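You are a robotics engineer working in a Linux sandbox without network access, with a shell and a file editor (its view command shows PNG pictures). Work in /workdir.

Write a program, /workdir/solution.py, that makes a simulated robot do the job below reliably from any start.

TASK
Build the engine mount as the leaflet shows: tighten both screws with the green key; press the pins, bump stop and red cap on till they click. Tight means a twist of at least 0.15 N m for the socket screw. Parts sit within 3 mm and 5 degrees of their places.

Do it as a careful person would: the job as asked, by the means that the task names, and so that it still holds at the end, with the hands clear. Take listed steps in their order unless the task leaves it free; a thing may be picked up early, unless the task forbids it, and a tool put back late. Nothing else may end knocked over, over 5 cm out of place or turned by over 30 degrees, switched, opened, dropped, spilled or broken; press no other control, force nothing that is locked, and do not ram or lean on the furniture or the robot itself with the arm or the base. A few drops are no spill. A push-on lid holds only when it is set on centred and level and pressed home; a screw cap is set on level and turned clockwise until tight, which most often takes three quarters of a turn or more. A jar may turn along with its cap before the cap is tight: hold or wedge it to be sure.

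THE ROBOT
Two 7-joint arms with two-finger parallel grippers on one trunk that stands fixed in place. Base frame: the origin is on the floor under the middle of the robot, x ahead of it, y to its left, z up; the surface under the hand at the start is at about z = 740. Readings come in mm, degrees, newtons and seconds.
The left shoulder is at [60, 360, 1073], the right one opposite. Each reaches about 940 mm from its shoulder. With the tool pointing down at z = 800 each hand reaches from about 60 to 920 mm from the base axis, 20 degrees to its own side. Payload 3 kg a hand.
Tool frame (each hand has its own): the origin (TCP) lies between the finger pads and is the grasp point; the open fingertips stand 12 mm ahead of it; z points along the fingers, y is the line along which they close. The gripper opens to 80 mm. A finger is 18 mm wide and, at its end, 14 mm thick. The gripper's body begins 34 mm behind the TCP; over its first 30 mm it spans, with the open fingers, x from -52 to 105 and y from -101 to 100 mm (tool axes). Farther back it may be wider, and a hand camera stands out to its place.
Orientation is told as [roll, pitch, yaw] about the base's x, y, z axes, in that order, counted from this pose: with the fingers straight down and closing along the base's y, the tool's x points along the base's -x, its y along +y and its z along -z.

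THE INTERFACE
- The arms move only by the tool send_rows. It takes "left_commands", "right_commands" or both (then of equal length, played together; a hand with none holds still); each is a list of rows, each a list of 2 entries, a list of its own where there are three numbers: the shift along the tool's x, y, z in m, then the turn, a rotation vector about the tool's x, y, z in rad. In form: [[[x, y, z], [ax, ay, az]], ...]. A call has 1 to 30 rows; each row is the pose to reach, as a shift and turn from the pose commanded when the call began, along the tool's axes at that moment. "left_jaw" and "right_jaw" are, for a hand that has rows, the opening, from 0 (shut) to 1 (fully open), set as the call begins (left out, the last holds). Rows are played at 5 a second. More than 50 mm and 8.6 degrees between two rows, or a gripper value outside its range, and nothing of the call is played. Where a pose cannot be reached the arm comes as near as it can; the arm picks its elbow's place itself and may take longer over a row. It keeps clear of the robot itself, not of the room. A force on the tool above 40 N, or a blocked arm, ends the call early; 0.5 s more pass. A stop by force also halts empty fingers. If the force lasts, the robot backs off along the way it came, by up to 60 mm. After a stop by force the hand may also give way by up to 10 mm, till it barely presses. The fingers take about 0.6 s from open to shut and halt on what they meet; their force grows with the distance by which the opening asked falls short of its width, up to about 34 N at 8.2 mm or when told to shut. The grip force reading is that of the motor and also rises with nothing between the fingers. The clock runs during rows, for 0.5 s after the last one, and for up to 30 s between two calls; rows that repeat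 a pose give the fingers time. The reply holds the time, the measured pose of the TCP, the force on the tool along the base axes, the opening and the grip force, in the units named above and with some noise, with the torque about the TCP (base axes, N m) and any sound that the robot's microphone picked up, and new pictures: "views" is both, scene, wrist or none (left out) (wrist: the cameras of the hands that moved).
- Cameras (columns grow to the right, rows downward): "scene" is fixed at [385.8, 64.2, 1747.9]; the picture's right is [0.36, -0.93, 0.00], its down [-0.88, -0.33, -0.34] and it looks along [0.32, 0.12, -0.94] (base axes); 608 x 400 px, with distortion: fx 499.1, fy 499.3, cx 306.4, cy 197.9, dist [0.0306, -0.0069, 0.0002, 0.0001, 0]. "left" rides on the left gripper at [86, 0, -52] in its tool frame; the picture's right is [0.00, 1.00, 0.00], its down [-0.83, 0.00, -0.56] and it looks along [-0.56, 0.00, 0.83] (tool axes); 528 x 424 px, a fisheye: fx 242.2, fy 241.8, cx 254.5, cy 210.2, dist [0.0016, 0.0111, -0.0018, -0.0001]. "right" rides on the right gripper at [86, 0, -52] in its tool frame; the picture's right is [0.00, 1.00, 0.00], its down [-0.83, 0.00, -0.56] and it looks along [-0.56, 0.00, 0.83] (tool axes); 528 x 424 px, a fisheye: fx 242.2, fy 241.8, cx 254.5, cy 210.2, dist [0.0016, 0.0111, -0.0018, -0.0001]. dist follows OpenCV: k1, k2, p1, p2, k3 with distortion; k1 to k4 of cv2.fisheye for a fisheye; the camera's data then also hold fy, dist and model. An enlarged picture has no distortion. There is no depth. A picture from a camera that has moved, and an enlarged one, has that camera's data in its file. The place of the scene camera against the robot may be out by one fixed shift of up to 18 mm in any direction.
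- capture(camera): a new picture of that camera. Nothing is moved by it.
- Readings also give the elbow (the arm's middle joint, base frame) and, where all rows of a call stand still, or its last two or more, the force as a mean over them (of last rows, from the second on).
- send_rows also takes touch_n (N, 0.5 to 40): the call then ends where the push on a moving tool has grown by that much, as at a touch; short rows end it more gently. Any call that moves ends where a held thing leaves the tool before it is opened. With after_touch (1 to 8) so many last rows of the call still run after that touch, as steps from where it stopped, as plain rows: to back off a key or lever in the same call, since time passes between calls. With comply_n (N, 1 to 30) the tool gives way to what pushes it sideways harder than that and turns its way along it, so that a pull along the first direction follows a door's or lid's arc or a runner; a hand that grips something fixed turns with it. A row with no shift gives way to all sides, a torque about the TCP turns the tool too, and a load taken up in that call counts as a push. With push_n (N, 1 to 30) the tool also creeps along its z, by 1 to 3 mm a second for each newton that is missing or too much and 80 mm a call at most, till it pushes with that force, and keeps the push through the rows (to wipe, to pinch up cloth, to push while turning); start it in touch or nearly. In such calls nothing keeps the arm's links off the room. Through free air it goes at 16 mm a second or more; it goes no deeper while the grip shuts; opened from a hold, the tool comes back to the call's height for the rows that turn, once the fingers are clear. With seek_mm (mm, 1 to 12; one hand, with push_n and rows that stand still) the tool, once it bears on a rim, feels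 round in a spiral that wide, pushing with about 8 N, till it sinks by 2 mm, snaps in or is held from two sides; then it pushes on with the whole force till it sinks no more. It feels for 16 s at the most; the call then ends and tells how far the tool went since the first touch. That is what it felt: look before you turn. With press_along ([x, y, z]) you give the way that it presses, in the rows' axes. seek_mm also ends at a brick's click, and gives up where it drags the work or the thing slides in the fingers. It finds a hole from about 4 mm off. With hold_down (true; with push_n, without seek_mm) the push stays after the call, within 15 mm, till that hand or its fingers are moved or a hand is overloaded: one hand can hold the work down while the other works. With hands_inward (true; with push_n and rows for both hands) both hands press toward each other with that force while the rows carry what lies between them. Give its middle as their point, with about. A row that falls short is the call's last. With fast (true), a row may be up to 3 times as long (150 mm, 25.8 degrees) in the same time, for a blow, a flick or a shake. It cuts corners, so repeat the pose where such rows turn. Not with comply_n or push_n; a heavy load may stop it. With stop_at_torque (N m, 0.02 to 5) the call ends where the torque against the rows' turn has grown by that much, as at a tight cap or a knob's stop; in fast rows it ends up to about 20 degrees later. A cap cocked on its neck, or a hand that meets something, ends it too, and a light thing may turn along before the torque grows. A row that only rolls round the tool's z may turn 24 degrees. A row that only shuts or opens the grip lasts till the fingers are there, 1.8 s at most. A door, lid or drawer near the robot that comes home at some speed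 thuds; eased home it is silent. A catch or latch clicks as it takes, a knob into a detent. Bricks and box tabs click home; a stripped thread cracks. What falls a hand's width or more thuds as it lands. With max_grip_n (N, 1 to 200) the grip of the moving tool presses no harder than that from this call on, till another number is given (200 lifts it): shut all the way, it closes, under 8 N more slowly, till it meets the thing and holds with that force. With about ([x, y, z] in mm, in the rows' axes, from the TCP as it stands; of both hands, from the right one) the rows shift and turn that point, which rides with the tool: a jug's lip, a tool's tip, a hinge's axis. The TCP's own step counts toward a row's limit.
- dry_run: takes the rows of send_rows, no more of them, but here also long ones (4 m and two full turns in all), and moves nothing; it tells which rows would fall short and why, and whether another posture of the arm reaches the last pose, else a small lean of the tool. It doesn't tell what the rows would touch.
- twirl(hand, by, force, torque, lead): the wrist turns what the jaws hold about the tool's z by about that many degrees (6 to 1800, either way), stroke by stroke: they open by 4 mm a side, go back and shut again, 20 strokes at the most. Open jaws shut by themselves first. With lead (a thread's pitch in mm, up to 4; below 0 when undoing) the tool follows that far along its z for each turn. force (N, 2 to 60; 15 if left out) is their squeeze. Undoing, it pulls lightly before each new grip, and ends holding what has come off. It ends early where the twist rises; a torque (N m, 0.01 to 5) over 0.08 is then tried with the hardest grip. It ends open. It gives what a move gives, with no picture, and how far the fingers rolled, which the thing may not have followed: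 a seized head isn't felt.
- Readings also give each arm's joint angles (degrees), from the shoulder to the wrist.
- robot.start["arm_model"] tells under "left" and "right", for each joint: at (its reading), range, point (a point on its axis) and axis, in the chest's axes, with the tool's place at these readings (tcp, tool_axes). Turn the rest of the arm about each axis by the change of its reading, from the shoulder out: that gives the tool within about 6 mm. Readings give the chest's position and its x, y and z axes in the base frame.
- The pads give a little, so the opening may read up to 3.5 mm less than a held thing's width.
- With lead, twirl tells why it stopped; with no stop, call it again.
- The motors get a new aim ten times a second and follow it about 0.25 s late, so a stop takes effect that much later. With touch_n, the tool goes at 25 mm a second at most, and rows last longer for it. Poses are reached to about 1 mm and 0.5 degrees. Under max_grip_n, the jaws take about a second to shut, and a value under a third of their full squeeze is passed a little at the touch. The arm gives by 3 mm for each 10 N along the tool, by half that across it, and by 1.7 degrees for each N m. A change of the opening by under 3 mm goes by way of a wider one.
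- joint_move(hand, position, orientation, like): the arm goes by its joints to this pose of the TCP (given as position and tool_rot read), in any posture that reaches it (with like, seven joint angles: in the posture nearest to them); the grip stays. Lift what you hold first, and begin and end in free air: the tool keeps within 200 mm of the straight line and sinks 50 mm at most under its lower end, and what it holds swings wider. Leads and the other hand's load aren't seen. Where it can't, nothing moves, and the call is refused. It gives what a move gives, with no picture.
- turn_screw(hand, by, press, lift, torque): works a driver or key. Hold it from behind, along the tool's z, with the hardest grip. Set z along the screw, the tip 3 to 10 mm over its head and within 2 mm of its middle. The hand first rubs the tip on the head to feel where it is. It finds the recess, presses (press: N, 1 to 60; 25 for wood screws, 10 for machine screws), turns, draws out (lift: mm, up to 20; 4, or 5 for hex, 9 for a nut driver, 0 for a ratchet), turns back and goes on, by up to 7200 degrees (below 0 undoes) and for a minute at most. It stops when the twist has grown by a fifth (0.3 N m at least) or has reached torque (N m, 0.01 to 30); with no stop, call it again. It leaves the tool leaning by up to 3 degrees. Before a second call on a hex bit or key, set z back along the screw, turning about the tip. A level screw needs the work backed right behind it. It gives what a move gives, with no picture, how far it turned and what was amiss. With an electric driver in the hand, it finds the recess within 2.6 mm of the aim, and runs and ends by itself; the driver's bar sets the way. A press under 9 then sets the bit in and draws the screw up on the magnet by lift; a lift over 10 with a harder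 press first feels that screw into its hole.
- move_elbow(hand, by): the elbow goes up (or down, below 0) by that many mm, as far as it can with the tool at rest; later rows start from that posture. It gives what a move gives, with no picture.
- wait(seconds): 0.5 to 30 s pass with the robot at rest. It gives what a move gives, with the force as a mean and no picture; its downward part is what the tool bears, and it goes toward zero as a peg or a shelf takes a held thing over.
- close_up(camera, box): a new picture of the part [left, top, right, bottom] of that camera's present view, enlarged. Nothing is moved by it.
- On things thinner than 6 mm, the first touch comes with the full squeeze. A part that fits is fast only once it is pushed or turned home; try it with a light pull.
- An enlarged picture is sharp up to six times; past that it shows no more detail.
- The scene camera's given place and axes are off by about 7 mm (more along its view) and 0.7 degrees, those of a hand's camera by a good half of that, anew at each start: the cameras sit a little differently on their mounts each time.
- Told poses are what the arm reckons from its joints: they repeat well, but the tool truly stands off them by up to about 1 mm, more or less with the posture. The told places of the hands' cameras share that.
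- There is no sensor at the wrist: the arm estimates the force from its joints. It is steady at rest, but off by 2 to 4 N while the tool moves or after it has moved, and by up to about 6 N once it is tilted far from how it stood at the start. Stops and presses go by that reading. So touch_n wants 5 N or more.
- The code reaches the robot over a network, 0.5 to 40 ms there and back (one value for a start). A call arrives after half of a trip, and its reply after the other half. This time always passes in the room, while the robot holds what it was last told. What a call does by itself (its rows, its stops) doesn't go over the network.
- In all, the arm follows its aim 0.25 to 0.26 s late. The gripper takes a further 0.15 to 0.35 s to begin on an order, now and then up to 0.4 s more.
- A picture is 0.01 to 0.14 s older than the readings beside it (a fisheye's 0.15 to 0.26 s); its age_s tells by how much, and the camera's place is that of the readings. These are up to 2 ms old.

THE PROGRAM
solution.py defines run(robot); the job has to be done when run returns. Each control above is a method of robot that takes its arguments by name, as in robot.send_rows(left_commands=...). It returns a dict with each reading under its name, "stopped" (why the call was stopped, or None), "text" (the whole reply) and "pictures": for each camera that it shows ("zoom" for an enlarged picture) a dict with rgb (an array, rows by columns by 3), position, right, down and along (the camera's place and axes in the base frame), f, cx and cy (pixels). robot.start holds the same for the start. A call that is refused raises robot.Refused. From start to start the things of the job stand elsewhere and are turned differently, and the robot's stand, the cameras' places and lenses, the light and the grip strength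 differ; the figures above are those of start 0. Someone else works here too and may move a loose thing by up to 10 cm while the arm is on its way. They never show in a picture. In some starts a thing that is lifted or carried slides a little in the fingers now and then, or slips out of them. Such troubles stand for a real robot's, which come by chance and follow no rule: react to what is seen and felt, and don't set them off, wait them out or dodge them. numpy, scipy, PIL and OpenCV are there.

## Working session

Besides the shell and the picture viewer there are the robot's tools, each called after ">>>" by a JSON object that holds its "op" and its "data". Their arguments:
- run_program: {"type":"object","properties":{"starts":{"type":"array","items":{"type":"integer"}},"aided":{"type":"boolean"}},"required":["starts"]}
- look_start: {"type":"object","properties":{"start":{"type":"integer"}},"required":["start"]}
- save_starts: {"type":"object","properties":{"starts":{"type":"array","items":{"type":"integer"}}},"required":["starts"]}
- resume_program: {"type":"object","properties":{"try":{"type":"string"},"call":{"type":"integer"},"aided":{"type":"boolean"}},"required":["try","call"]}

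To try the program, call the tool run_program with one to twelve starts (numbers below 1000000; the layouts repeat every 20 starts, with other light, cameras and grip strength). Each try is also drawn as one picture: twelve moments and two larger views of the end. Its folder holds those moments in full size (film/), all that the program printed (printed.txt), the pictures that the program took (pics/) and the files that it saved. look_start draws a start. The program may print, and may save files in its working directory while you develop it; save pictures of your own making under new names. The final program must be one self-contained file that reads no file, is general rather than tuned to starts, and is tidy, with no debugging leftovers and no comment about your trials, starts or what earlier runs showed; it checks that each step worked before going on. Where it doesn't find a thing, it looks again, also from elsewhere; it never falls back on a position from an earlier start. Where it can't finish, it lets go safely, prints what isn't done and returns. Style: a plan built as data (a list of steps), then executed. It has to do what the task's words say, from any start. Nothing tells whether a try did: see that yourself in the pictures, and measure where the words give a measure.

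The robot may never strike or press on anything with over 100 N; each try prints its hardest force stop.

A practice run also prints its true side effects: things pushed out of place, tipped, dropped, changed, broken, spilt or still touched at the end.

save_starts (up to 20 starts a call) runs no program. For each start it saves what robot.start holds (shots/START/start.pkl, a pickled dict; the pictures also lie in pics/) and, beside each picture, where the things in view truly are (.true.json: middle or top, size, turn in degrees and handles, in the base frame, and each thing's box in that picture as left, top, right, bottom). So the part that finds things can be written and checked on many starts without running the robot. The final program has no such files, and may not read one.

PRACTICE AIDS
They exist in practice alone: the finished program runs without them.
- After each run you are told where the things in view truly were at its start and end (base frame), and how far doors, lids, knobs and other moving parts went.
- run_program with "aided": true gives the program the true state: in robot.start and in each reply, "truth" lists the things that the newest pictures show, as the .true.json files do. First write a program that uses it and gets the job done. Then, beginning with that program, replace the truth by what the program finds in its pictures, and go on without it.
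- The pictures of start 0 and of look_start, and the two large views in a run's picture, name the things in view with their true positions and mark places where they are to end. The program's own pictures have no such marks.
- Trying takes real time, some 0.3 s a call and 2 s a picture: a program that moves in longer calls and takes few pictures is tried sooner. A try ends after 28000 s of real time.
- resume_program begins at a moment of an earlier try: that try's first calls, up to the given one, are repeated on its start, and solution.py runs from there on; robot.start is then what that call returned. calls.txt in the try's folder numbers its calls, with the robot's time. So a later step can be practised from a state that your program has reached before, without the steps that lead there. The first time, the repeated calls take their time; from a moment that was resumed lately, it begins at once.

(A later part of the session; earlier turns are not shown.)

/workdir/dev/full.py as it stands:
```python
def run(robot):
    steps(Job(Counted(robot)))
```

View /workdir/tmp/a.png

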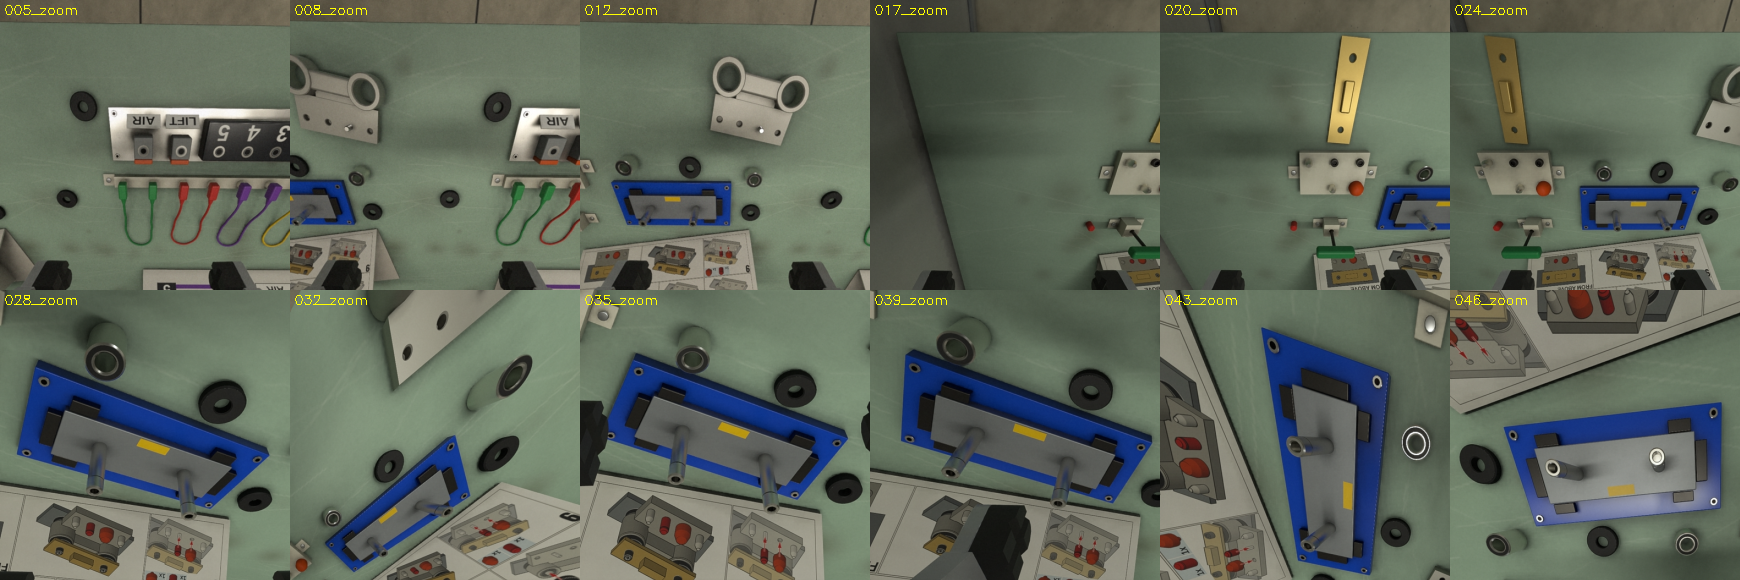

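```bash
cd /workdir && wc -l src/*.py dev/full.py dev/devtools.py && cat src/60_job.py
```

```text
  163 src/10_geometry.py
  230 src/20_pictures.py
  222 src/30_shapes.py
  167 src/40_hand.py
  151 src/45_plan.py
  106 src/50_survey.py
  611 src/60_job.py
    2 dev/full.py
   98 dev/devtools.py
 1750 total


# ---------------------------------------------------------------- the job

@dataclass(eq=False)
class Seat:
    """Where a part goes, in the fixture's frame.

    marks show the way, as (shape, place from the seat). The part goes in by depth, finish brings it home, and the
    fingers let it go so far short of its seat. inner shows the seat itself where the mark is only its mouth.
    """
    name: str
    kind: Kind
    place: np.ndarray
    marks: list
    depth: float
    finish: object
    short: float = 0
    inner: object = None


class Job:
    def __init__(self, robot):
        self.robot, self.hands = robot, {side: Hand(robot, side) for side in SHOULDER}
        self.bench, self.fitted = Bench([]), {}
        self.fixture = self.tray = self.stand = self.key = None

    def loose(self, *kinds):
        return [thing for thing in self.bench.things if thing.kind in kinds and thing not in self.fitted.values()]

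    # ------------------------------------------------------------ moving about

    def park(self, hand):
        home = np.array([430, np.sign(SHOULDER[hand.side][1]) * 460, 1040, 180, 0])
        if np.linalg.norm(hand.aim - home[:3]) > 3:
            self.sweep(hand, home, TABLE + 160)

    def sweep(self, hand, goal, height, **options):
        """Goes up to a height if the hand is lower, and over to (x, y, z, heading, lean)."""
        if hand.aim[2] < height - 1 and hand.move(at_height(hand.aim, height), step=25):
            raise Trouble("the hand was stopped on its way up")
        if hand.follow(route(hand.side, hand.stance, goal, hand.load is not None), **options):
            raise Trouble("the hand was stopped on its way")
        if np.linalg.norm(hand.tcp - hand.aim) > 2.5:
            note("OFF AIM", goal, hand.tcp - hand.aim, rotation_vector(hand.axes @ hand.aim_axes.T), hand=hand, text=True)
        if "out of reach" not in hand.reply["text"]:
            hand.recentre()
        elif np.linalg.norm(hand.tcp - hand.aim) > 4:
            raise Trouble("the arm doesn't reach that far")

    def travel(self, hand, tcp, heading, lean, height=TABLE + 140, **options):
        """Brings a hand over a place, with the other one out of its way, and down to it."""
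        for other in self.hands.values():
            if other is not hand:
                self.park(other)
        self.sweep(hand, [*tcp[:2], max(tcp[2], height), heading, lean], height, **options)
        if tcp[2] < height and hand.move(tcp, step=20, touch_n=15):
            raise Trouble("the hand was stopped on its way down")

    def look_down_on(self, hand, point, heading, lean, reach=14):
        """A picture of a point from as nearly overhead as the empty hand gets, turned little from this heading."""
        share, turn, tilt = np.array(list(itertools.product((1, 0.8, 0.6, 0.3, 0), range(-90, 91, 15), (0, 10, 20, 30)))).T
        aside = (tool_axes(heading + turn, tilt) @ hand.camera_place) * [1, 1, 0]
        tcps = at_height(point, max(TABLE + 140, point[2] + 45)) - share[:, None] * aside
        cost = (np.abs(turn) + np.abs(tilt - lean)) / 100 - 1.5 * share - 3 * np.minimum(ease(hand.side, tcps, heading + turn, tilt), 0.8)
        best = cost.argmin()
        self.travel(hand, tcps[best], heading + turn[best], tilt[best], opening=80)
        return hand.look(point + reach * CUBE)

    # ------------------------------------------------------------ looking round

    def overview(self):
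        """Pictures of the whole table by each hand."""
        pictures = {}
        for side, hand in self.hands.items():
            pictures[side] = []
            for y in np.sign(SHOULDER[side][1]) * np.array([470, 280, 90]):
                self.travel(hand, np.array([700, y, 1010]), 180, 0, opening=80, rest=2)
                pictures[side].append(hand.look([[x, y + dy, TABLE] for x in (560, 950) for dy in (-190, 190)]))
            if hand.table_tint is None:
                hand.table_tint = np.median([tint(picture.rgb) for picture in pictures[side]], axis=(0, 1, 2))
        return pictures

    def corrected(self, pictures):
        return [Picture(picture.data, self.hands[side].mount, picture.blocks, self.hands[side].table_tint)
                for side in pictures for picture in pictures[side]]

    def calibrate(self, hand, fixture):
        """Finds how the camera sits on the hand, and where the fingers truly meet."""
        offset = fixture.position - SHOULDER[hand.side]
        inward, way = bearing(offset) + 180, np.sign(SHOULDER[hand.side][1])
        pictures = []
        for turn, lean, back, aside in ((0, -15, 70, 0), (-70, 0, 90, 70), (0, 10, 150, 0), (0, 0, 70, -110),
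                                        (80, 0, 70, -60), (150, 12, 70, 0)):
            reach = min(np.hypot(*offset[:2]) - back, 790 - back)
            tcp = at_height(SHOULDER[hand.side] + spin(inward + 180) @ [reach, way * aside, 0], 935)
            self.travel(hand, tcp, inward - way * turn, lean, rest=2)
            pictures.append(hand.look(Thing(FIXTURE, fixture).frame(6)))
        hand.mount = fit_camera(pictures, fixture)
        hand.grip(0)
        picture = hand.look(hand.tool.outward(14 * CUBE))
        picture.blocks = []
        pose = search(finger_shape, picture, [hand.tool], grid([0, 4, 0], 0.2, hand.axes), 0.3)
        pose, share = refine(finger_shape, [picture], pose, [0, 2, 0, 0, 0, 0], 0.5)
        hand.finger_offset = hand.tool.inward(pose.position) * (share > 0.35)
        note("fingers", hand.finger_offset, share)
        hand.grip(80)

    def find(self, kind, pictures, count, base=0.0, bearing_one_of=None):
        """The likeliest things of a kind that stand free of the known ones, and under one of these points if any."""
        rated = []
        free = ((pose, likeness) for pose, likeness in candidates(kind, pictures, 0.35, base)
                if all(thing.clearance(pose.position[None])[0] > 0 for thing in self.bench.things)
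                and (bearing_one_of is None or Thing(kind, pose).clearance(bearing_one_of).min() <= 0))
        for pose, likeness in itertools.islice(free, 60):
            pose, share = fit_standing(kind, pictures, pose)
            rated = sorted([*rated, (np.sqrt(likeness) * share, Thing(kind, pose))], key=lambda entry: -entry[0])
            if len(rated) >= count and rated[count - 1][0] > 0.8 * np.sqrt(likeness):
                break
        note("found", kind.name, len(rated), *(f"{rating:.2f}{thing.pose.position[:2]}" for rating, thing in rated[:count + 1]))
        things = [thing for rating, thing in rated[:count] if rating > 0.25]
        self.bench.things += things
        return things

    def set_out(self):
        """Calibrates both hands on the fixture, and finds the workplace and all parts."""
        overview = self.overview()
        rough, _ = next(candidates(FIXTURE, self.corrected(overview), 0.4), (None, 0))
        if rough is None:
            raise Trouble("the fixture is not in sight")
        for hand in reversed(self.hands.values()):
            self.calibrate(hand, rough)
        pictures = self.corrected(overview)
        self.bench.things = []
        stops = np.reshape([pose.position - UP for pose, _ in candidates(STOP, pictures, 0.35, 16)], (-1, 3))
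        found = [self.find(FIXTURE, pictures, 1), len(stops) and self.find(TRAY, pictures, 1, 0, stops),
                 self.find(KEY, pictures, 1, 4)]
        if not all(found):
            raise Trouble("the fixture, the tray or the key is not in sight")
        self.fixture, self.tray, self.key = (things[0] for things in found)
        label = [sum(picture.shows("yellow", self.fixture.pose.outward([[[x, 0, 20]]])).sum() for picture in pictures)
                 for x in (-22, 22)]
        self.fixture.pose = self.fixture.pose.spun(180 * (label[1] > label[0]))
        self.stand = Thing(STAND, fit_standing(STAND, pictures, self.key.pose.at(-4 * UP))[0])
        self.survey(pictures)

    def wanted(self, kind):
        """How many parts of a kind are still to be fitted."""
        return sum(seat.kind is kind and seat.name not in self.fitted for seat in SEATS)

    def survey(self, pictures=None):
        """Finds the parts that are not fitted yet, and what else is on the table."""
        pictures = pictures or self.corrected(self.overview())
        self.bench.things = [self.fixture, self.tray, self.stand, self.key, *self.fitted.values()]
        for kind in (ARM, PLATE, RING, BUSH, CAP):
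            if self.wanted(kind):
                self.find(kind, pictures, self.wanted(kind))
        if self.wanted(STOP):
            self.survey_tray()
        self.bench.clutter, self.bench.bare = clutter_map(pictures, self.bench.things)
        note("clutter", bench=self.bench)

    def survey_tray(self):
        hand = self.hands["left" if self.tray.pose.position[1] > 0 else "right"]
        pictures = []
        for ahead in (75, 5):
            self.travel(hand, at_height(self.tray.pose.position + [ahead, 0, 0], 885), 180, 0, rest=2)
            pictures.append(hand.look(self.tray.frame(0)[:8], self.tray.blocks(-0.5)))
        holes = [self.tray.pose.at(hole) for hole in TRAY_HOLES]
        for kind in filter(self.wanted, (STOP, SCREW, PIN)):
            fits = sorted(((*fit_standing(kind, pictures, hole), hole) for hole in holes), key=lambda entry: -entry[1])
            note("tray", kind.name, *(f"{share:.2f}{pose.position[:2]}" for pose, share, hole in fits[:3]))
            for pose, share, hole in fits[:self.wanted(kind)]:
                if share > 0.25:
                    self.bench.things.append(Thing(kind, pose))
                    holes = [other for other in holes if other is not hole]

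    # ------------------------------------------------------------ taking things and setting them down

    def pick(self, thing, stance):
        """Looks at a thing from close by, grips it and draws it free."""
        hand, kind, grip = self.hands[stance.side], thing.kind, stance.grip

        def holding_point(pose, heading):
            return pose.outward(grip.point(stance.lean)) - tool_axes(heading, stance.lean) @ hand.finger_offset

        above = holding_point(thing.pose, stance.heading) + 40 * UP
        self.travel(hand, above, stance.heading, stance.lean, travel_height(kind, grip, stance.lean), opening=grip.width + 8)
        picture = hand.look(thing.frame(7), self.bench.hiding(thing.pose.position, [thing]))
        pose, share = fit_standing(kind, [picture], thing.pose, 5)
        note("pick", kind.name, stance, pose.position, pose.position - thing.pose.position, share, show=(picture, kind.shape, pose))
        if share < 0.3:
            raise Trouble(f"the {kind.name} is no longer where it was")
        heading = stance.heading + wrap(pose.yaw - thing.pose.yaw)
        thing.pose = pose if kind.period else Pose(pose.position, spin(heading))
        tcp = holding_point(pose, heading)
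        hand.move(at_height(tcp, above[2] - 10), heading)
        if hand.move(tcp, step=5, touch_n=10) and hand.tcp[2] > tcp[2] + 2.5:
            raise Trouble(f"the fingers met something beside the {kind.name}")
        hand.load, hand.hold, hand.held = thing, grip, hand.tool.relative(thing.pose)
        hand.grip(0, 5)
        note("gripped", hand=hand)
        if not hand.holds():
            hand.load = None
            hand.grip(grip.width + 8)
            raise Trouble(f"the fingers missed the {kind.name}")
        hand.held.position[1] += hand.finger_offset[1] - hand.held.outward(grip.point(stance.lean))[1]
        note("reference", show=(hand.look(Thing(kind, hand.load_pose).frame(9)), kind.shape, hand.load_pose), state=hand)
        way_out = self.way_out(thing)
        if way_out.any() and hand.move(hand.aim + way_out, step=5):
            raise Trouble(f"the {kind.name} didn't come free")

    def way_out(self, thing):
        """The shift that draws a thing out of its hole, or from under what overhangs it."""
        if thing.pose.position[2] > TABLE + 1:
            return (STAND_TOP if thing.kind is KEY else thing.kind.peg) * UP
        roofs, shifts = [self.key, *self.fitted.values()], grid([32, 32, 0], 4)
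        shifts = shifts[np.linalg.norm(shifts, axis=1).argsort()]
        room = np.min([other.clearance(thing.rim() + shifts[:, None]) for other in roofs], axis=(0, 2))
        shift = shifts[(room > 2).argmax()]
        return shift + UP * shift.any()

    def check_load(self, hand):
        """Measures how the held thing lies in the fingers; tells whether it has slid."""
        kind = hand.load.kind
        if not hand.holds():
            raise Trouble(f"the {kind.name} slipped out of the fingers")
        picture = hand.look(Thing(kind, hand.load_pose).frame(9))
        pivot = Pose(hand.load_pose.outward([*hand.hold.place, (hand.hold.tip + kind.height) / 2]), spin(hand.heading))
        inner = pivot.relative(hand.load_pose)
        shape = placed(kind.shape, inner)
        turns = np.arange(-3, 3.1, 0.75) if kind is ARM else (0,)
        firm = search(shape, picture, [pivot.spun(turn) for turn in turns], grid([2, 1.2, 0], 0.4, pivot.axes), 0.6)
        loosely = np.array([0.5, 3, 1]) * (kind.period > 0)
        firm, firm_share = refine(shape, [picture], firm, [2, 1, 0, *loosely], 0.8, pivot)
        swings = [Pose(pivot.position, firm.axes).changed(np.array([0, 0, 0, 0, angle, 0])) for angle in range(-32, 33, 4)]
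        pose = search(shape, picture, swings, grid([7, 0.8, 7], 0.8, pivot.axes), 1.0)
        pose, share = refine(shape, [picture], pose, [2, 1, 2, loosely[0], 4, loosely[2]], 1.2)
        change = pivot.relative(pose)
        slid = (np.linalg.norm(change.position) > 2.5 or change.tilt > 4) and share > firm_share + 0.2
        note("in hand", "SLID" * int(slid), change.position, rotation_vector(change.axes), share, show=(picture, shape, pose), state=hand)
        note("   firm", pivot.relative(firm).position, rotation_vector(pivot.relative(firm).axes), firm_share)
        hand.held = hand.tool.relative((pose if slid else firm).carrying(inner))
        return slid

    def stance_for_load(self, hand, goal, heading, sweep=0):
        """The heading and lean with which the held thing is set upright at its goal, near this heading if it may."""
        kind, thing = hand.load.kind, Thing(hand.load.kind, goal)
        lean, headings = hand.upright_lean, heading + np.arange(-360, 361, 10)
        if kind.period:
            turn = goal.yaw - bearing(tool_axes(heading, lean) @ hand.held.axes[:, 0])
            period = 360 if kind is KEY else kind.period
            headings = heading + wrap(turn, period) + period * np.arange(-2, 3)
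        worths = rate(self.bench, hand.side, thing, hand.tcp_for(goal.position, headings, lean), headings, lean,
                      hand.hold.width + 5, [hand.load], sweep)
< truncated lines 267-338 >
...ind.name, *(transfer.worth for transfer in direct), best.pick, best.place)
            if best.worth >= 0.4 or (kind.peg and best.thing):
                return best
            stopover = max((best_stopover(self.bench, thing, picks[thing], goal.position - [130, 0, 0], places)
                            for thing in loose if not kind.peg), key=lambda transfer: transfer.worth, default=Transfer())
            if stopover.worth > best.worth + 0.25:
                self.carry(stopover)
            elif best.thing:
                return best
            elif not any(self.move_aside(other) for thing in loose for other in self.loose(RING, BUSH, ARM, PLATE, CAP)
                         if other is not thing and other.clearance(thing.rim()).min() < 90
                         and ways_to_take(self.bench, thing, [other])):
                break
        raise Trouble(f"the hands find no way to bring a {kind.name} to its seat")

    def sight(self, hand, seat, goal, stance):
        """Where a seat's mouth and the seat itself are, by its marks."""
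        places, shifts = [], []
        for shape, place in seat.marks:
            mark = goal.at(place)
            picture = self.look_down_on(hand, mark.position, stance.heading, stance.lean)
            pose = search(shape, picture, [mark], grid([7, 7, 0], 0.4), 0.5)
            pose, share = refine(shape, [picture], pose, [3, 3, 0, 0, 0, 0], 0.8)
            note("sight", pose.position, pose.position - mark.position, share, show=(picture, shape, pose))
            if share < 0.3:
                raise Trouble(f"the seat for the {seat.kind.name} doesn't show")
            places.append(mark.position)
            shifts.append(pose.position - mark.position)
        turn = wrap(bearing(np.diff(np.add(places, shifts), axis=0)) - bearing(np.diff(places, axis=0))).sum()
        mouth = Pose(goal.position + np.mean(shifts, axis=0), spin(goal.yaw + turn))
        if seat.inner:
            pose = search(seat.inner, picture, [goal], grid([1.5, 1.5, 0], 0.15), 0.25)
            pose, share = refine(seat.inner, [picture], pose, [2, 2, 0, 0, 0, 0], 0.3)
            note("inner", pose.position - goal.position, share, show=(picture, seat.inner, pose))
            return mouth, pose if share > 0.4 else goal
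        return mouth, mouth

    def height_above(self, hand, seat, goal, thing):
        """How far above its seat a part shows, and the share of its edges that do."""
        kind, middle = seat.kind, goal.at(seat.depth / 2 * UP)
        frame = np.vstack([Thing(kind, pose).frame(4) for pose in (goal, goal.at(seat.depth * UP))])
        picture = hand.look(frame, self.bench.hiding(goal.position, [thing]))
        pose = search(kind.shape, picture, [middle], grid([0.6, 0.6, seat.depth / 2 + 2], 0.6), 0.8)
        upright = Pose(at_height(goal.position, pose.position[2]), goal.axes)
        pose, share = refine(kind.shape, [picture], pose, [0.1, 0.1, 3, 0, 0, kind.period > 0], 1.0, upright)
        note("placed", pose.position - goal.position, share, show=(picture, kind.shape, pose))
        if kind.period:
            level, level_share = fit_standing(kind, [picture], goal, 5)
            note("  level", level.position - goal.position, level.yaw - goal.yaw, level_share)
        return pose.position[2] - goal.position[2], share

    def fit(self, seat):
        """Brings a part to its seat and home."""
        if seat.name in self.fitted:
            return
        kind, goal = seat.kind, self.fixture.pose.at(seat.place)
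        sweep = THREAD_SWEEP * (kind is SCREW)
        places = stances(self.bench, Thing(kind, goal.at(seat.short * UP)), 2.5, period=kind.period, sweep=sweep)
        transfer = self.choose(kind, goal, places)
        hand, thing = self.hands[transfer.pick.side], transfer.thing
        mouth, goal = self.sight(hand, seat, goal, transfer.place)
        self.pick(thing, transfer.pick)
        self.bring(hand, mouth.at(seat.short * UP), transfer.place.heading, seat.depth - seat.short + 3, sweep)
        seat.finish(self, hand, goal.at(seat.short * UP))
        self.fitted[seat.name] = thing
        self.let_go(hand)
        if not kind.peg:
            self.height_above(hand, seat, goal, thing)
        thing.pose = goal.at(seat.short * UP * (kind is SCREW))

    def slide_home(self, hand, goal):
        """Lowers the held thing all the way, feeling for the way in wherever it sticks."""
        for attempt in range(4):
            hand.lower(goal.position - 1.5 * UP, 8, straight=attempt > 0)
            if hand.load_pose.position[2] < goal.position[2] + 1.8:
                return
            hand.feel_in(9 + 2 * attempt)
        raise Trouble(f"the {hand.load.kind.name} doesn't go down")

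    def press_home(self, hand, goal):
        """Presses the held part in till it clicks."""
        hand.sounds.clear()
        hand.lower(goal.position, 8)
        if hand.load_pose.position[2] > goal.position[2] + 6:
            hand.feel_in(9)
        for force, beyond in ((25, 10), (36, 18)):
            if "snap" not in hand.sounds:
                hand.lower(goal.position - beyond * UP, force, straight=True)
        if "snap" not in hand.sounds:
            raise Trouble(f"the {hand.load.kind.name} didn't click")
        hand.move(hand.tcp)

    def start_thread(self, hand, goal):
        """Sets the held screw into its post and turns it with the fingers till a light pull shows that it has caught."""
        heading = hand.heading
        hand.lower(goal.position + 2 * UP, 8, straight=True)
        if hand.load_pose.position[2] > goal.position[2] + 3.5:
            hand.feel_in(8)
        hand.move(hand.tcp_for(goal.position + 2 * UP))
        for attempt in range(4):
            hand.lower(goal.position - 5 * UP, 7, straight=True)
            if hand.load_pose.position[2] > goal.position[2] + 1.2:
                hand.feel_in(8)
            resting = hand.load_pose.position
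            hand.turn_load(resting - (2 + attempt) * UP, np.linspace(heading, heading - THREAD_SWEEP, 5))
            pressed = hand.tcp
            hand.move(pressed + 4 * UP, step=3, rest=2)
            note("pull", hand.tcp - pressed, resting - goal.position, hand=hand)
            if hand.tcp[2] < pressed[2] + 1.8:
                hand.move(pressed)
                return
            hand.turn_load(resting + UP, np.linspace(heading - THREAD_SWEEP, heading, 5))
        raise Trouble("the screw's thread doesn't catch")

    # ------------------------------------------------------------ the key

    def take_key(self):
        """Takes the key so that it has long strokes over both screws."""
        screws = [thing for thing in self.fitted.values() if thing.kind is SCREW]

        def rating(stance):
            ranges = [stroke_range(stance.side, screw.pose.outward((HANDLE + 2) * UP), stance.lean) for screw in screws]
            return min((high - low - 9) // 60 + min(comfort, 1.5) for low, high, comfort in ranges) + min(stance.worth, 0.6)

        stance = max(ways_to_take(self.bench, self.key).values(), key=rating, default=None)
        if stance is None:
            raise Trouble("the hands find no way to take the key")
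        self.pick(self.key, stance)
        return self.hands[stance.side]

    def aim_key(self, hand, screw, heading):
        """Brings the key over a screw, and measures how it lies in the fingers and how the socket stands."""
        for _ in range(3):
            lean = hand.upright_lean
            tcp = hand.tcp_for(screw.pose.outward(24 * UP), heading, lean)
            near = np.linalg.norm((hand.tcp - tcp)[:2]) < 100
            self.travel(hand, tcp, heading, lean, tcp[2] if near else travel_height(KEY, hand.hold, lean))
            if not self.check_load(hand):
                break
        picture = hand.look(screw.frame(5))
        pose = search(head_shape, picture, [screw.pose], grid([3, 3, 0], 0.3), 0.4)
        pose, share = refine(head_shape, [picture], pose, [2, 2, 0, 0, 0, 0], 0.6)
        note("socket", pose.position, pose.position - screw.pose.position, share, wrap(socket_turn(picture, pose.outward(8 * UP)) - screw.pose.yaw, 60), show=(picture, head_shape, pose))
        if share < 0.3:
            raise Trouble("the screw's head doesn't show")
        screw.pose = Pose(pose.position, spin(socket_turn(picture, pose.outward(8 * UP))))
        lean = hand.upright_lean
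        hand.move(hand.tcp_for(screw.pose.outward(12 * UP), hand.heading, lean), lean=lean, step=6)

    def enter_socket(self, hand, screw, high, feel):
        """Sets the key into a screw's socket, at a heading that leaves a long stroke; tells whether it went in."""
        top, eased = screw.pose.outward(8 * UP), hand.heading + 3
        heading = high - (high - hand.heading - screw.pose.yaw + hand.load_pose.yaw + 90) % 60
        hand.follow([[*hand.tcp_for(at_height(hand.load_pose.position, top[2] + 3), eased), eased, hand.lean],
                     *([*hand.tcp_for(top + 3 * UP, turn), turn, hand.lean] for turn in np.linspace(eased, heading, 9))],
                    step=6, turn=8, rest=2)
        hand.recentre()
        hand.lower(top - (SOCKET_DEPTH + 2) * UP, 7, step=4)
        if feel and hand.load_pose.position[2] > top[2] - SOCKET_DEPTH / 2:
            hand.feel_in(8)
        return abs(hand.load_pose.position[2] - top[2] + SOCKET_DEPTH) < 2

    def tighten(self, seat):
        """Turns a screw down with the key, stroke by stroke, till the twist has risen twice running."""
        hand = next((hand for hand in self.hands.values() if hand.load is self.key), None) or self.take_key()
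        screw, seated, misses = self.fitted[seat.name], self.fixture.pose.outward(seat.place)[2], 0
        low, high, _ = stroke_range(hand.side, screw.pose.outward((HANDLE + 2) * UP), hand.lean)
        for stroke in range(70):
            if stroke == 0 or misses:
                self.aim_key(hand, screw, high - 30 if stroke == 0 else hand.heading)
            if not self.enter_socket(hand, screw, high, feel=misses > 1):
                misses += 1
                note("MISS", misses, hand.load_pose.position - screw.pose.position)
                if misses > 5:
                    raise Trouble("the key doesn't go into the socket")
                continue
            misses, tip = 0, hand.load_pose.position
            axis = at_height(screw.pose.position, tip[2])
            tight = hand.turn_load(axis - 1.2 * UP, np.linspace(hand.heading, low, 13), stop_at_torque=0.35)
            tip = hand.load_pose.position
            note("stroke", stroke, tight, tip - axis, tip[2], hand.heading, hand.reading("moment"))
            screw.pose = Pose(at_height(axis, tip[2] + SOCKET_DEPTH - 8), spin(hand.load_pose.yaw + 96))
            if tight and hand.turn_load(tip - UP, hand.heading - np.arange(2, 25, 2), turn=2, stop_at_torque=0.4):
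                note("tight", screw.pose.position[2] - seated, hand=hand)
                if screw.pose.position[2] > seated + 2.5:
                    raise Trouble("the screw jams before it is seated")
                hand.turn_load(tip, [hand.heading + 4])
                hand.move(hand.aim + 15 * UP, step=5)
                return
        raise Trouble("the screw doesn't come tight")

    def return_key(self):
        for hand in self.hands.values():
            if hand.load is self.key:
                self.put_back(hand)

    # ------------------------------------------------------------ when something goes wrong

    def put_back(self, hand):
        """Sets the held thing down where it came from."""
        goal = hand.load.pose
        heading, _ = self.stance_for_load(hand, goal, bearing(goal.position - SHOULDER[hand.side]) + 180)
        self.set_down(hand, goal, heading)

    def recover(self):
        """Empties the hands and looks at the table anew."""
        for hand in self.hands.values():
            if hand.holds():
                self.put_back(hand)
            hand.load = None
        if self.stand:
            self.survey()

    def carry_out(self, step):
        """Does a step, and tries again after any trouble; tells whether it is done."""
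        for attempt in range(5):
            try:
                if attempt:
                    self.recover()
                step.action(self, *step.arguments)
                return True
            except (Trouble, self.robot.Refused) as trouble:
                print(f"{step.name}: {trouble}")
                note("TROUBLE", trouble)
        return False

    def withdraw(self):
        """Lets go of anything that is still held, and takes the hands away."""
        for hand in self.hands.values():
            with contextlib.suppress(Trouble, self.robot.Refused):
                if hand.holds():
                    self.put_back(hand)
                self.park(hand)


# ---------------------------------------------------------------- the plan

@dataclass
class Step:
    name: str
    action: object
    arguments: tuple = ()


def on_each_post(name, kind, height, short=0.0):
    rise = POST_TOP - height
    return [Seat(f"{name} {number}", kind, post + height * UP, [(post_shape, rise * UP)], rise, Job.slide_home, short)
            for number, post in enumerate(POSTS, 1)]


def on_both_posts(kind, height):
    marks = [(post_shape, post + (POST_TOP - height) * UP) for post in POSTS]
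    return Seat(kind.name, kind, height * UP, marks, POST_TOP - height, Job.slide_home)


def in_deck(name, kind, hole):
    return Seat(name, kind, hole + 30 * UP, [(hole_shape, 0 * UP)], kind.peg, Job.press_home)


THREAD_SWEEP = 40
UNDER_ARM = [*on_each_post("lower ring", RING, 20, short=6), *on_each_post("bush", BUSH, 30)]
STACK = [on_both_posts(ARM, 30), *on_each_post("upper ring", RING, 62), on_both_posts(PLATE, POST_TOP)]
SCREWS = [Seat(f"screw {number}", SCREW, post + (POST_TOP + 5) * UP, [(hole_shape, 0 * UP)], SCREW.peg, Job.start_thread, 7, bore_shape)
          for number, post in enumerate(POSTS, 1)]
ON_DECK = [*(in_deck(f"pin {number}", PIN, hole) for number, hole in enumerate(PIN_HOLES, 1)),
           in_deck(STOP.name, STOP, STOP_HOLE), Seat(CAP.name, CAP, STUD + 30 * UP, [(stud_shape, 16 * UP)], 16, Job.press_home)]
SEATS = UNDER_ARM + STACK + SCREWS + ON_DECK

PLAN = [
    Step("find the parts", Job.set_out),
    *(Step(f"fit the {seat.name}", Job.fit, (seat,)) for seat in UNDER_ARM),
    Step("make room for the cast arm", Job.make_room),
    *(Step(f"fit the {seat.name}", Job.fit, (seat,)) for seat in STACK + SCREWS),
    *(Step(f"tighten {seat.name}", Job.tighten, (seat,)) for seat in SCREWS),
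    Step("put the key back", Job.return_key),
    *(Step(f"press on the {seat.name}", Job.fit, (seat,)) for seat in ON_DECK),
]


def run(robot):
    job, steps = Job(robot), list(PLAN)
    while steps and job.carry_out(steps[0]):
        steps.pop(0)
    job.withdraw()
    print("not done: " + "; ".join(step.name for step in steps) if steps else "the engine mount is built")
```

```bash
cd /workdir && sed -n 262,342p src/60_job.py
```

```text
        height, lean = travel_height(hand.load.kind, hand.hold, hand.lean), hand.lean
        for _ in range(4):
            self.travel(hand, hand.tcp_for(goal.position + (above + 15) * UP, heading, lean), heading, lean, height)
            slid = self.check_load(hand)
            before = heading
            heading, lean = self.stance_for_load(hand, goal, heading, sweep)
            if not slid and abs(heading - before) < 15:
                break
        if hand.move(hand.tcp_for(goal.position + above * UP, heading, lean), heading, lean, step=6, turn=3, touch_n=12):
            raise Trouble(f"the {hand.load.kind.name} was stopped on its way down")

    def let_go(self, hand):
        """Opens the fingers as far as there is room, and draws them up."""
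        hand.load.pose = Pose(hand.load_pose.position, spin(hand.load_pose.yaw))
        roomy = [opening for opening in hand.hold.width + np.array([8, 11, 14])
                 if self.bench.clearance(hand.tool.outward(hand_points(opening)), [hand.load]).min() > 1.5]
        hand.grip(max(roomy, default=hand.hold.width + 5))
        note("let go", hand=hand)
        hand.load = None
        if hand.move(hand.aim + 45 * UP, step=6):
            raise Trouble("the fingers caught on their way up")

    def set_down(self, hand, goal, heading):
        """Sets the held thing on the table, or into the hole that it stands in."""
        thing = hand.load
        self.bring(hand, goal, heading, (STAND_TOP - 4 if thing.kind is KEY else thing.kind.peg) + 3)
        self.slide_home(hand, goal)
        self.let_go(hand)
        thing.pose.position[2] = goal.position[2]

    def carry(self, transfer):
        note("carry", transfer.thing.kind.name, transfer.worth, transfer.goal.position, transfer.pick, transfer.place)
        self.pick(transfer.thing, transfer.pick)
        self.set_down(self.hands[transfer.pick.side], transfer.goal, transfer.place.heading)

    def move_aside(self, thing):
        """Moves a part to a free spot in front of the fixture; tells whether there was a way."""
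        near = (thing.pose.position + self.fixture.pose.position) / 2 - [120, 0, 0]
        transfer = best_stopover(self.bench, thing, ways_to_take(self.bench, thing), near)
        if transfer.thing:
            self.carry(transfer)
        return transfer.thing is not None

    def make_room(self):
        """Moves aside the parts that the finished mount would hem in."""
        mount = [Thing(seat.kind, self.fixture.pose.at(seat.place)) for seat in SEATS if seat.kind in (ARM, PIN, STOP)]
        for thing in self.loose(RING, PLATE, CAP):
            if mount[0].clearance(thing.rim()).min() < 110:
                later = replace(self.bench, things=self.bench.things + mount[:None if thing.kind is CAP else 1])
                worth = max((pick.worth for pick in ways_to_take(later, thing, self.loose(ARM)).values()), default=0)
                note("room", thing.kind.name, thing.pose.position, worth, mount[0].clearance(thing.rim()).min())
                if worth < 0.5 or mount[0].clearance(thing.rim()).min() < 3:
                    self.move_aside(thing)

    # ------------------------------------------------------------ fitting parts

    def choose(self, kind, goal, places):
        """The transfer of a loose part to its seat, nearest part first; parts are moved first if there is no good one."""
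        for _ in range(4):
            loose = sorted(self.loose(kind), key=lambda thing: np.linalg.norm(thing.pose.position - goal.position))
            if not loose:
                raise Trouble(f"no {kind.name} is in sight")
            picks = {thing: ways_to_take(self.bench, thing) for thing in loose}
            direct = [best_transfer(thing, goal, picks[thing], places) for thing in loose]
            best = max(direct, key=lambda transfer: min(transfer.worth, 0.4))
            note("choose", kind.name, *(transfer.worth for transfer in direct), best.pick, best.place)
            if best.worth >= 0.4 or (kind.peg and best.thing):
                return best
            stopover = max((best_stopover(self.bench, thing, picks[thing], goal.position - [130, 0, 0], places)
                            for thing in loose if not kind.peg), key=lambda transfer: transfer.worth, default=Transfer())
            if stopover.worth > best.worth + 0.25:
                self.carry(stopover)
            elif best.thing:
                return best
            elif not any(self.move_aside(other) for thing in loose for other in self.loose(RING, BUSH, ARM, PLATE, CAP)
                         if other is not thing and other.clearance(thing.rim()).min() < 90
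                         and ways_to_take(self.bench, thing, [other])):
                break
        raise Trouble(f"the hands find no way to bring a {kind.name} to its seat")

    def sight(self, hand, seat, goal, stance):
```

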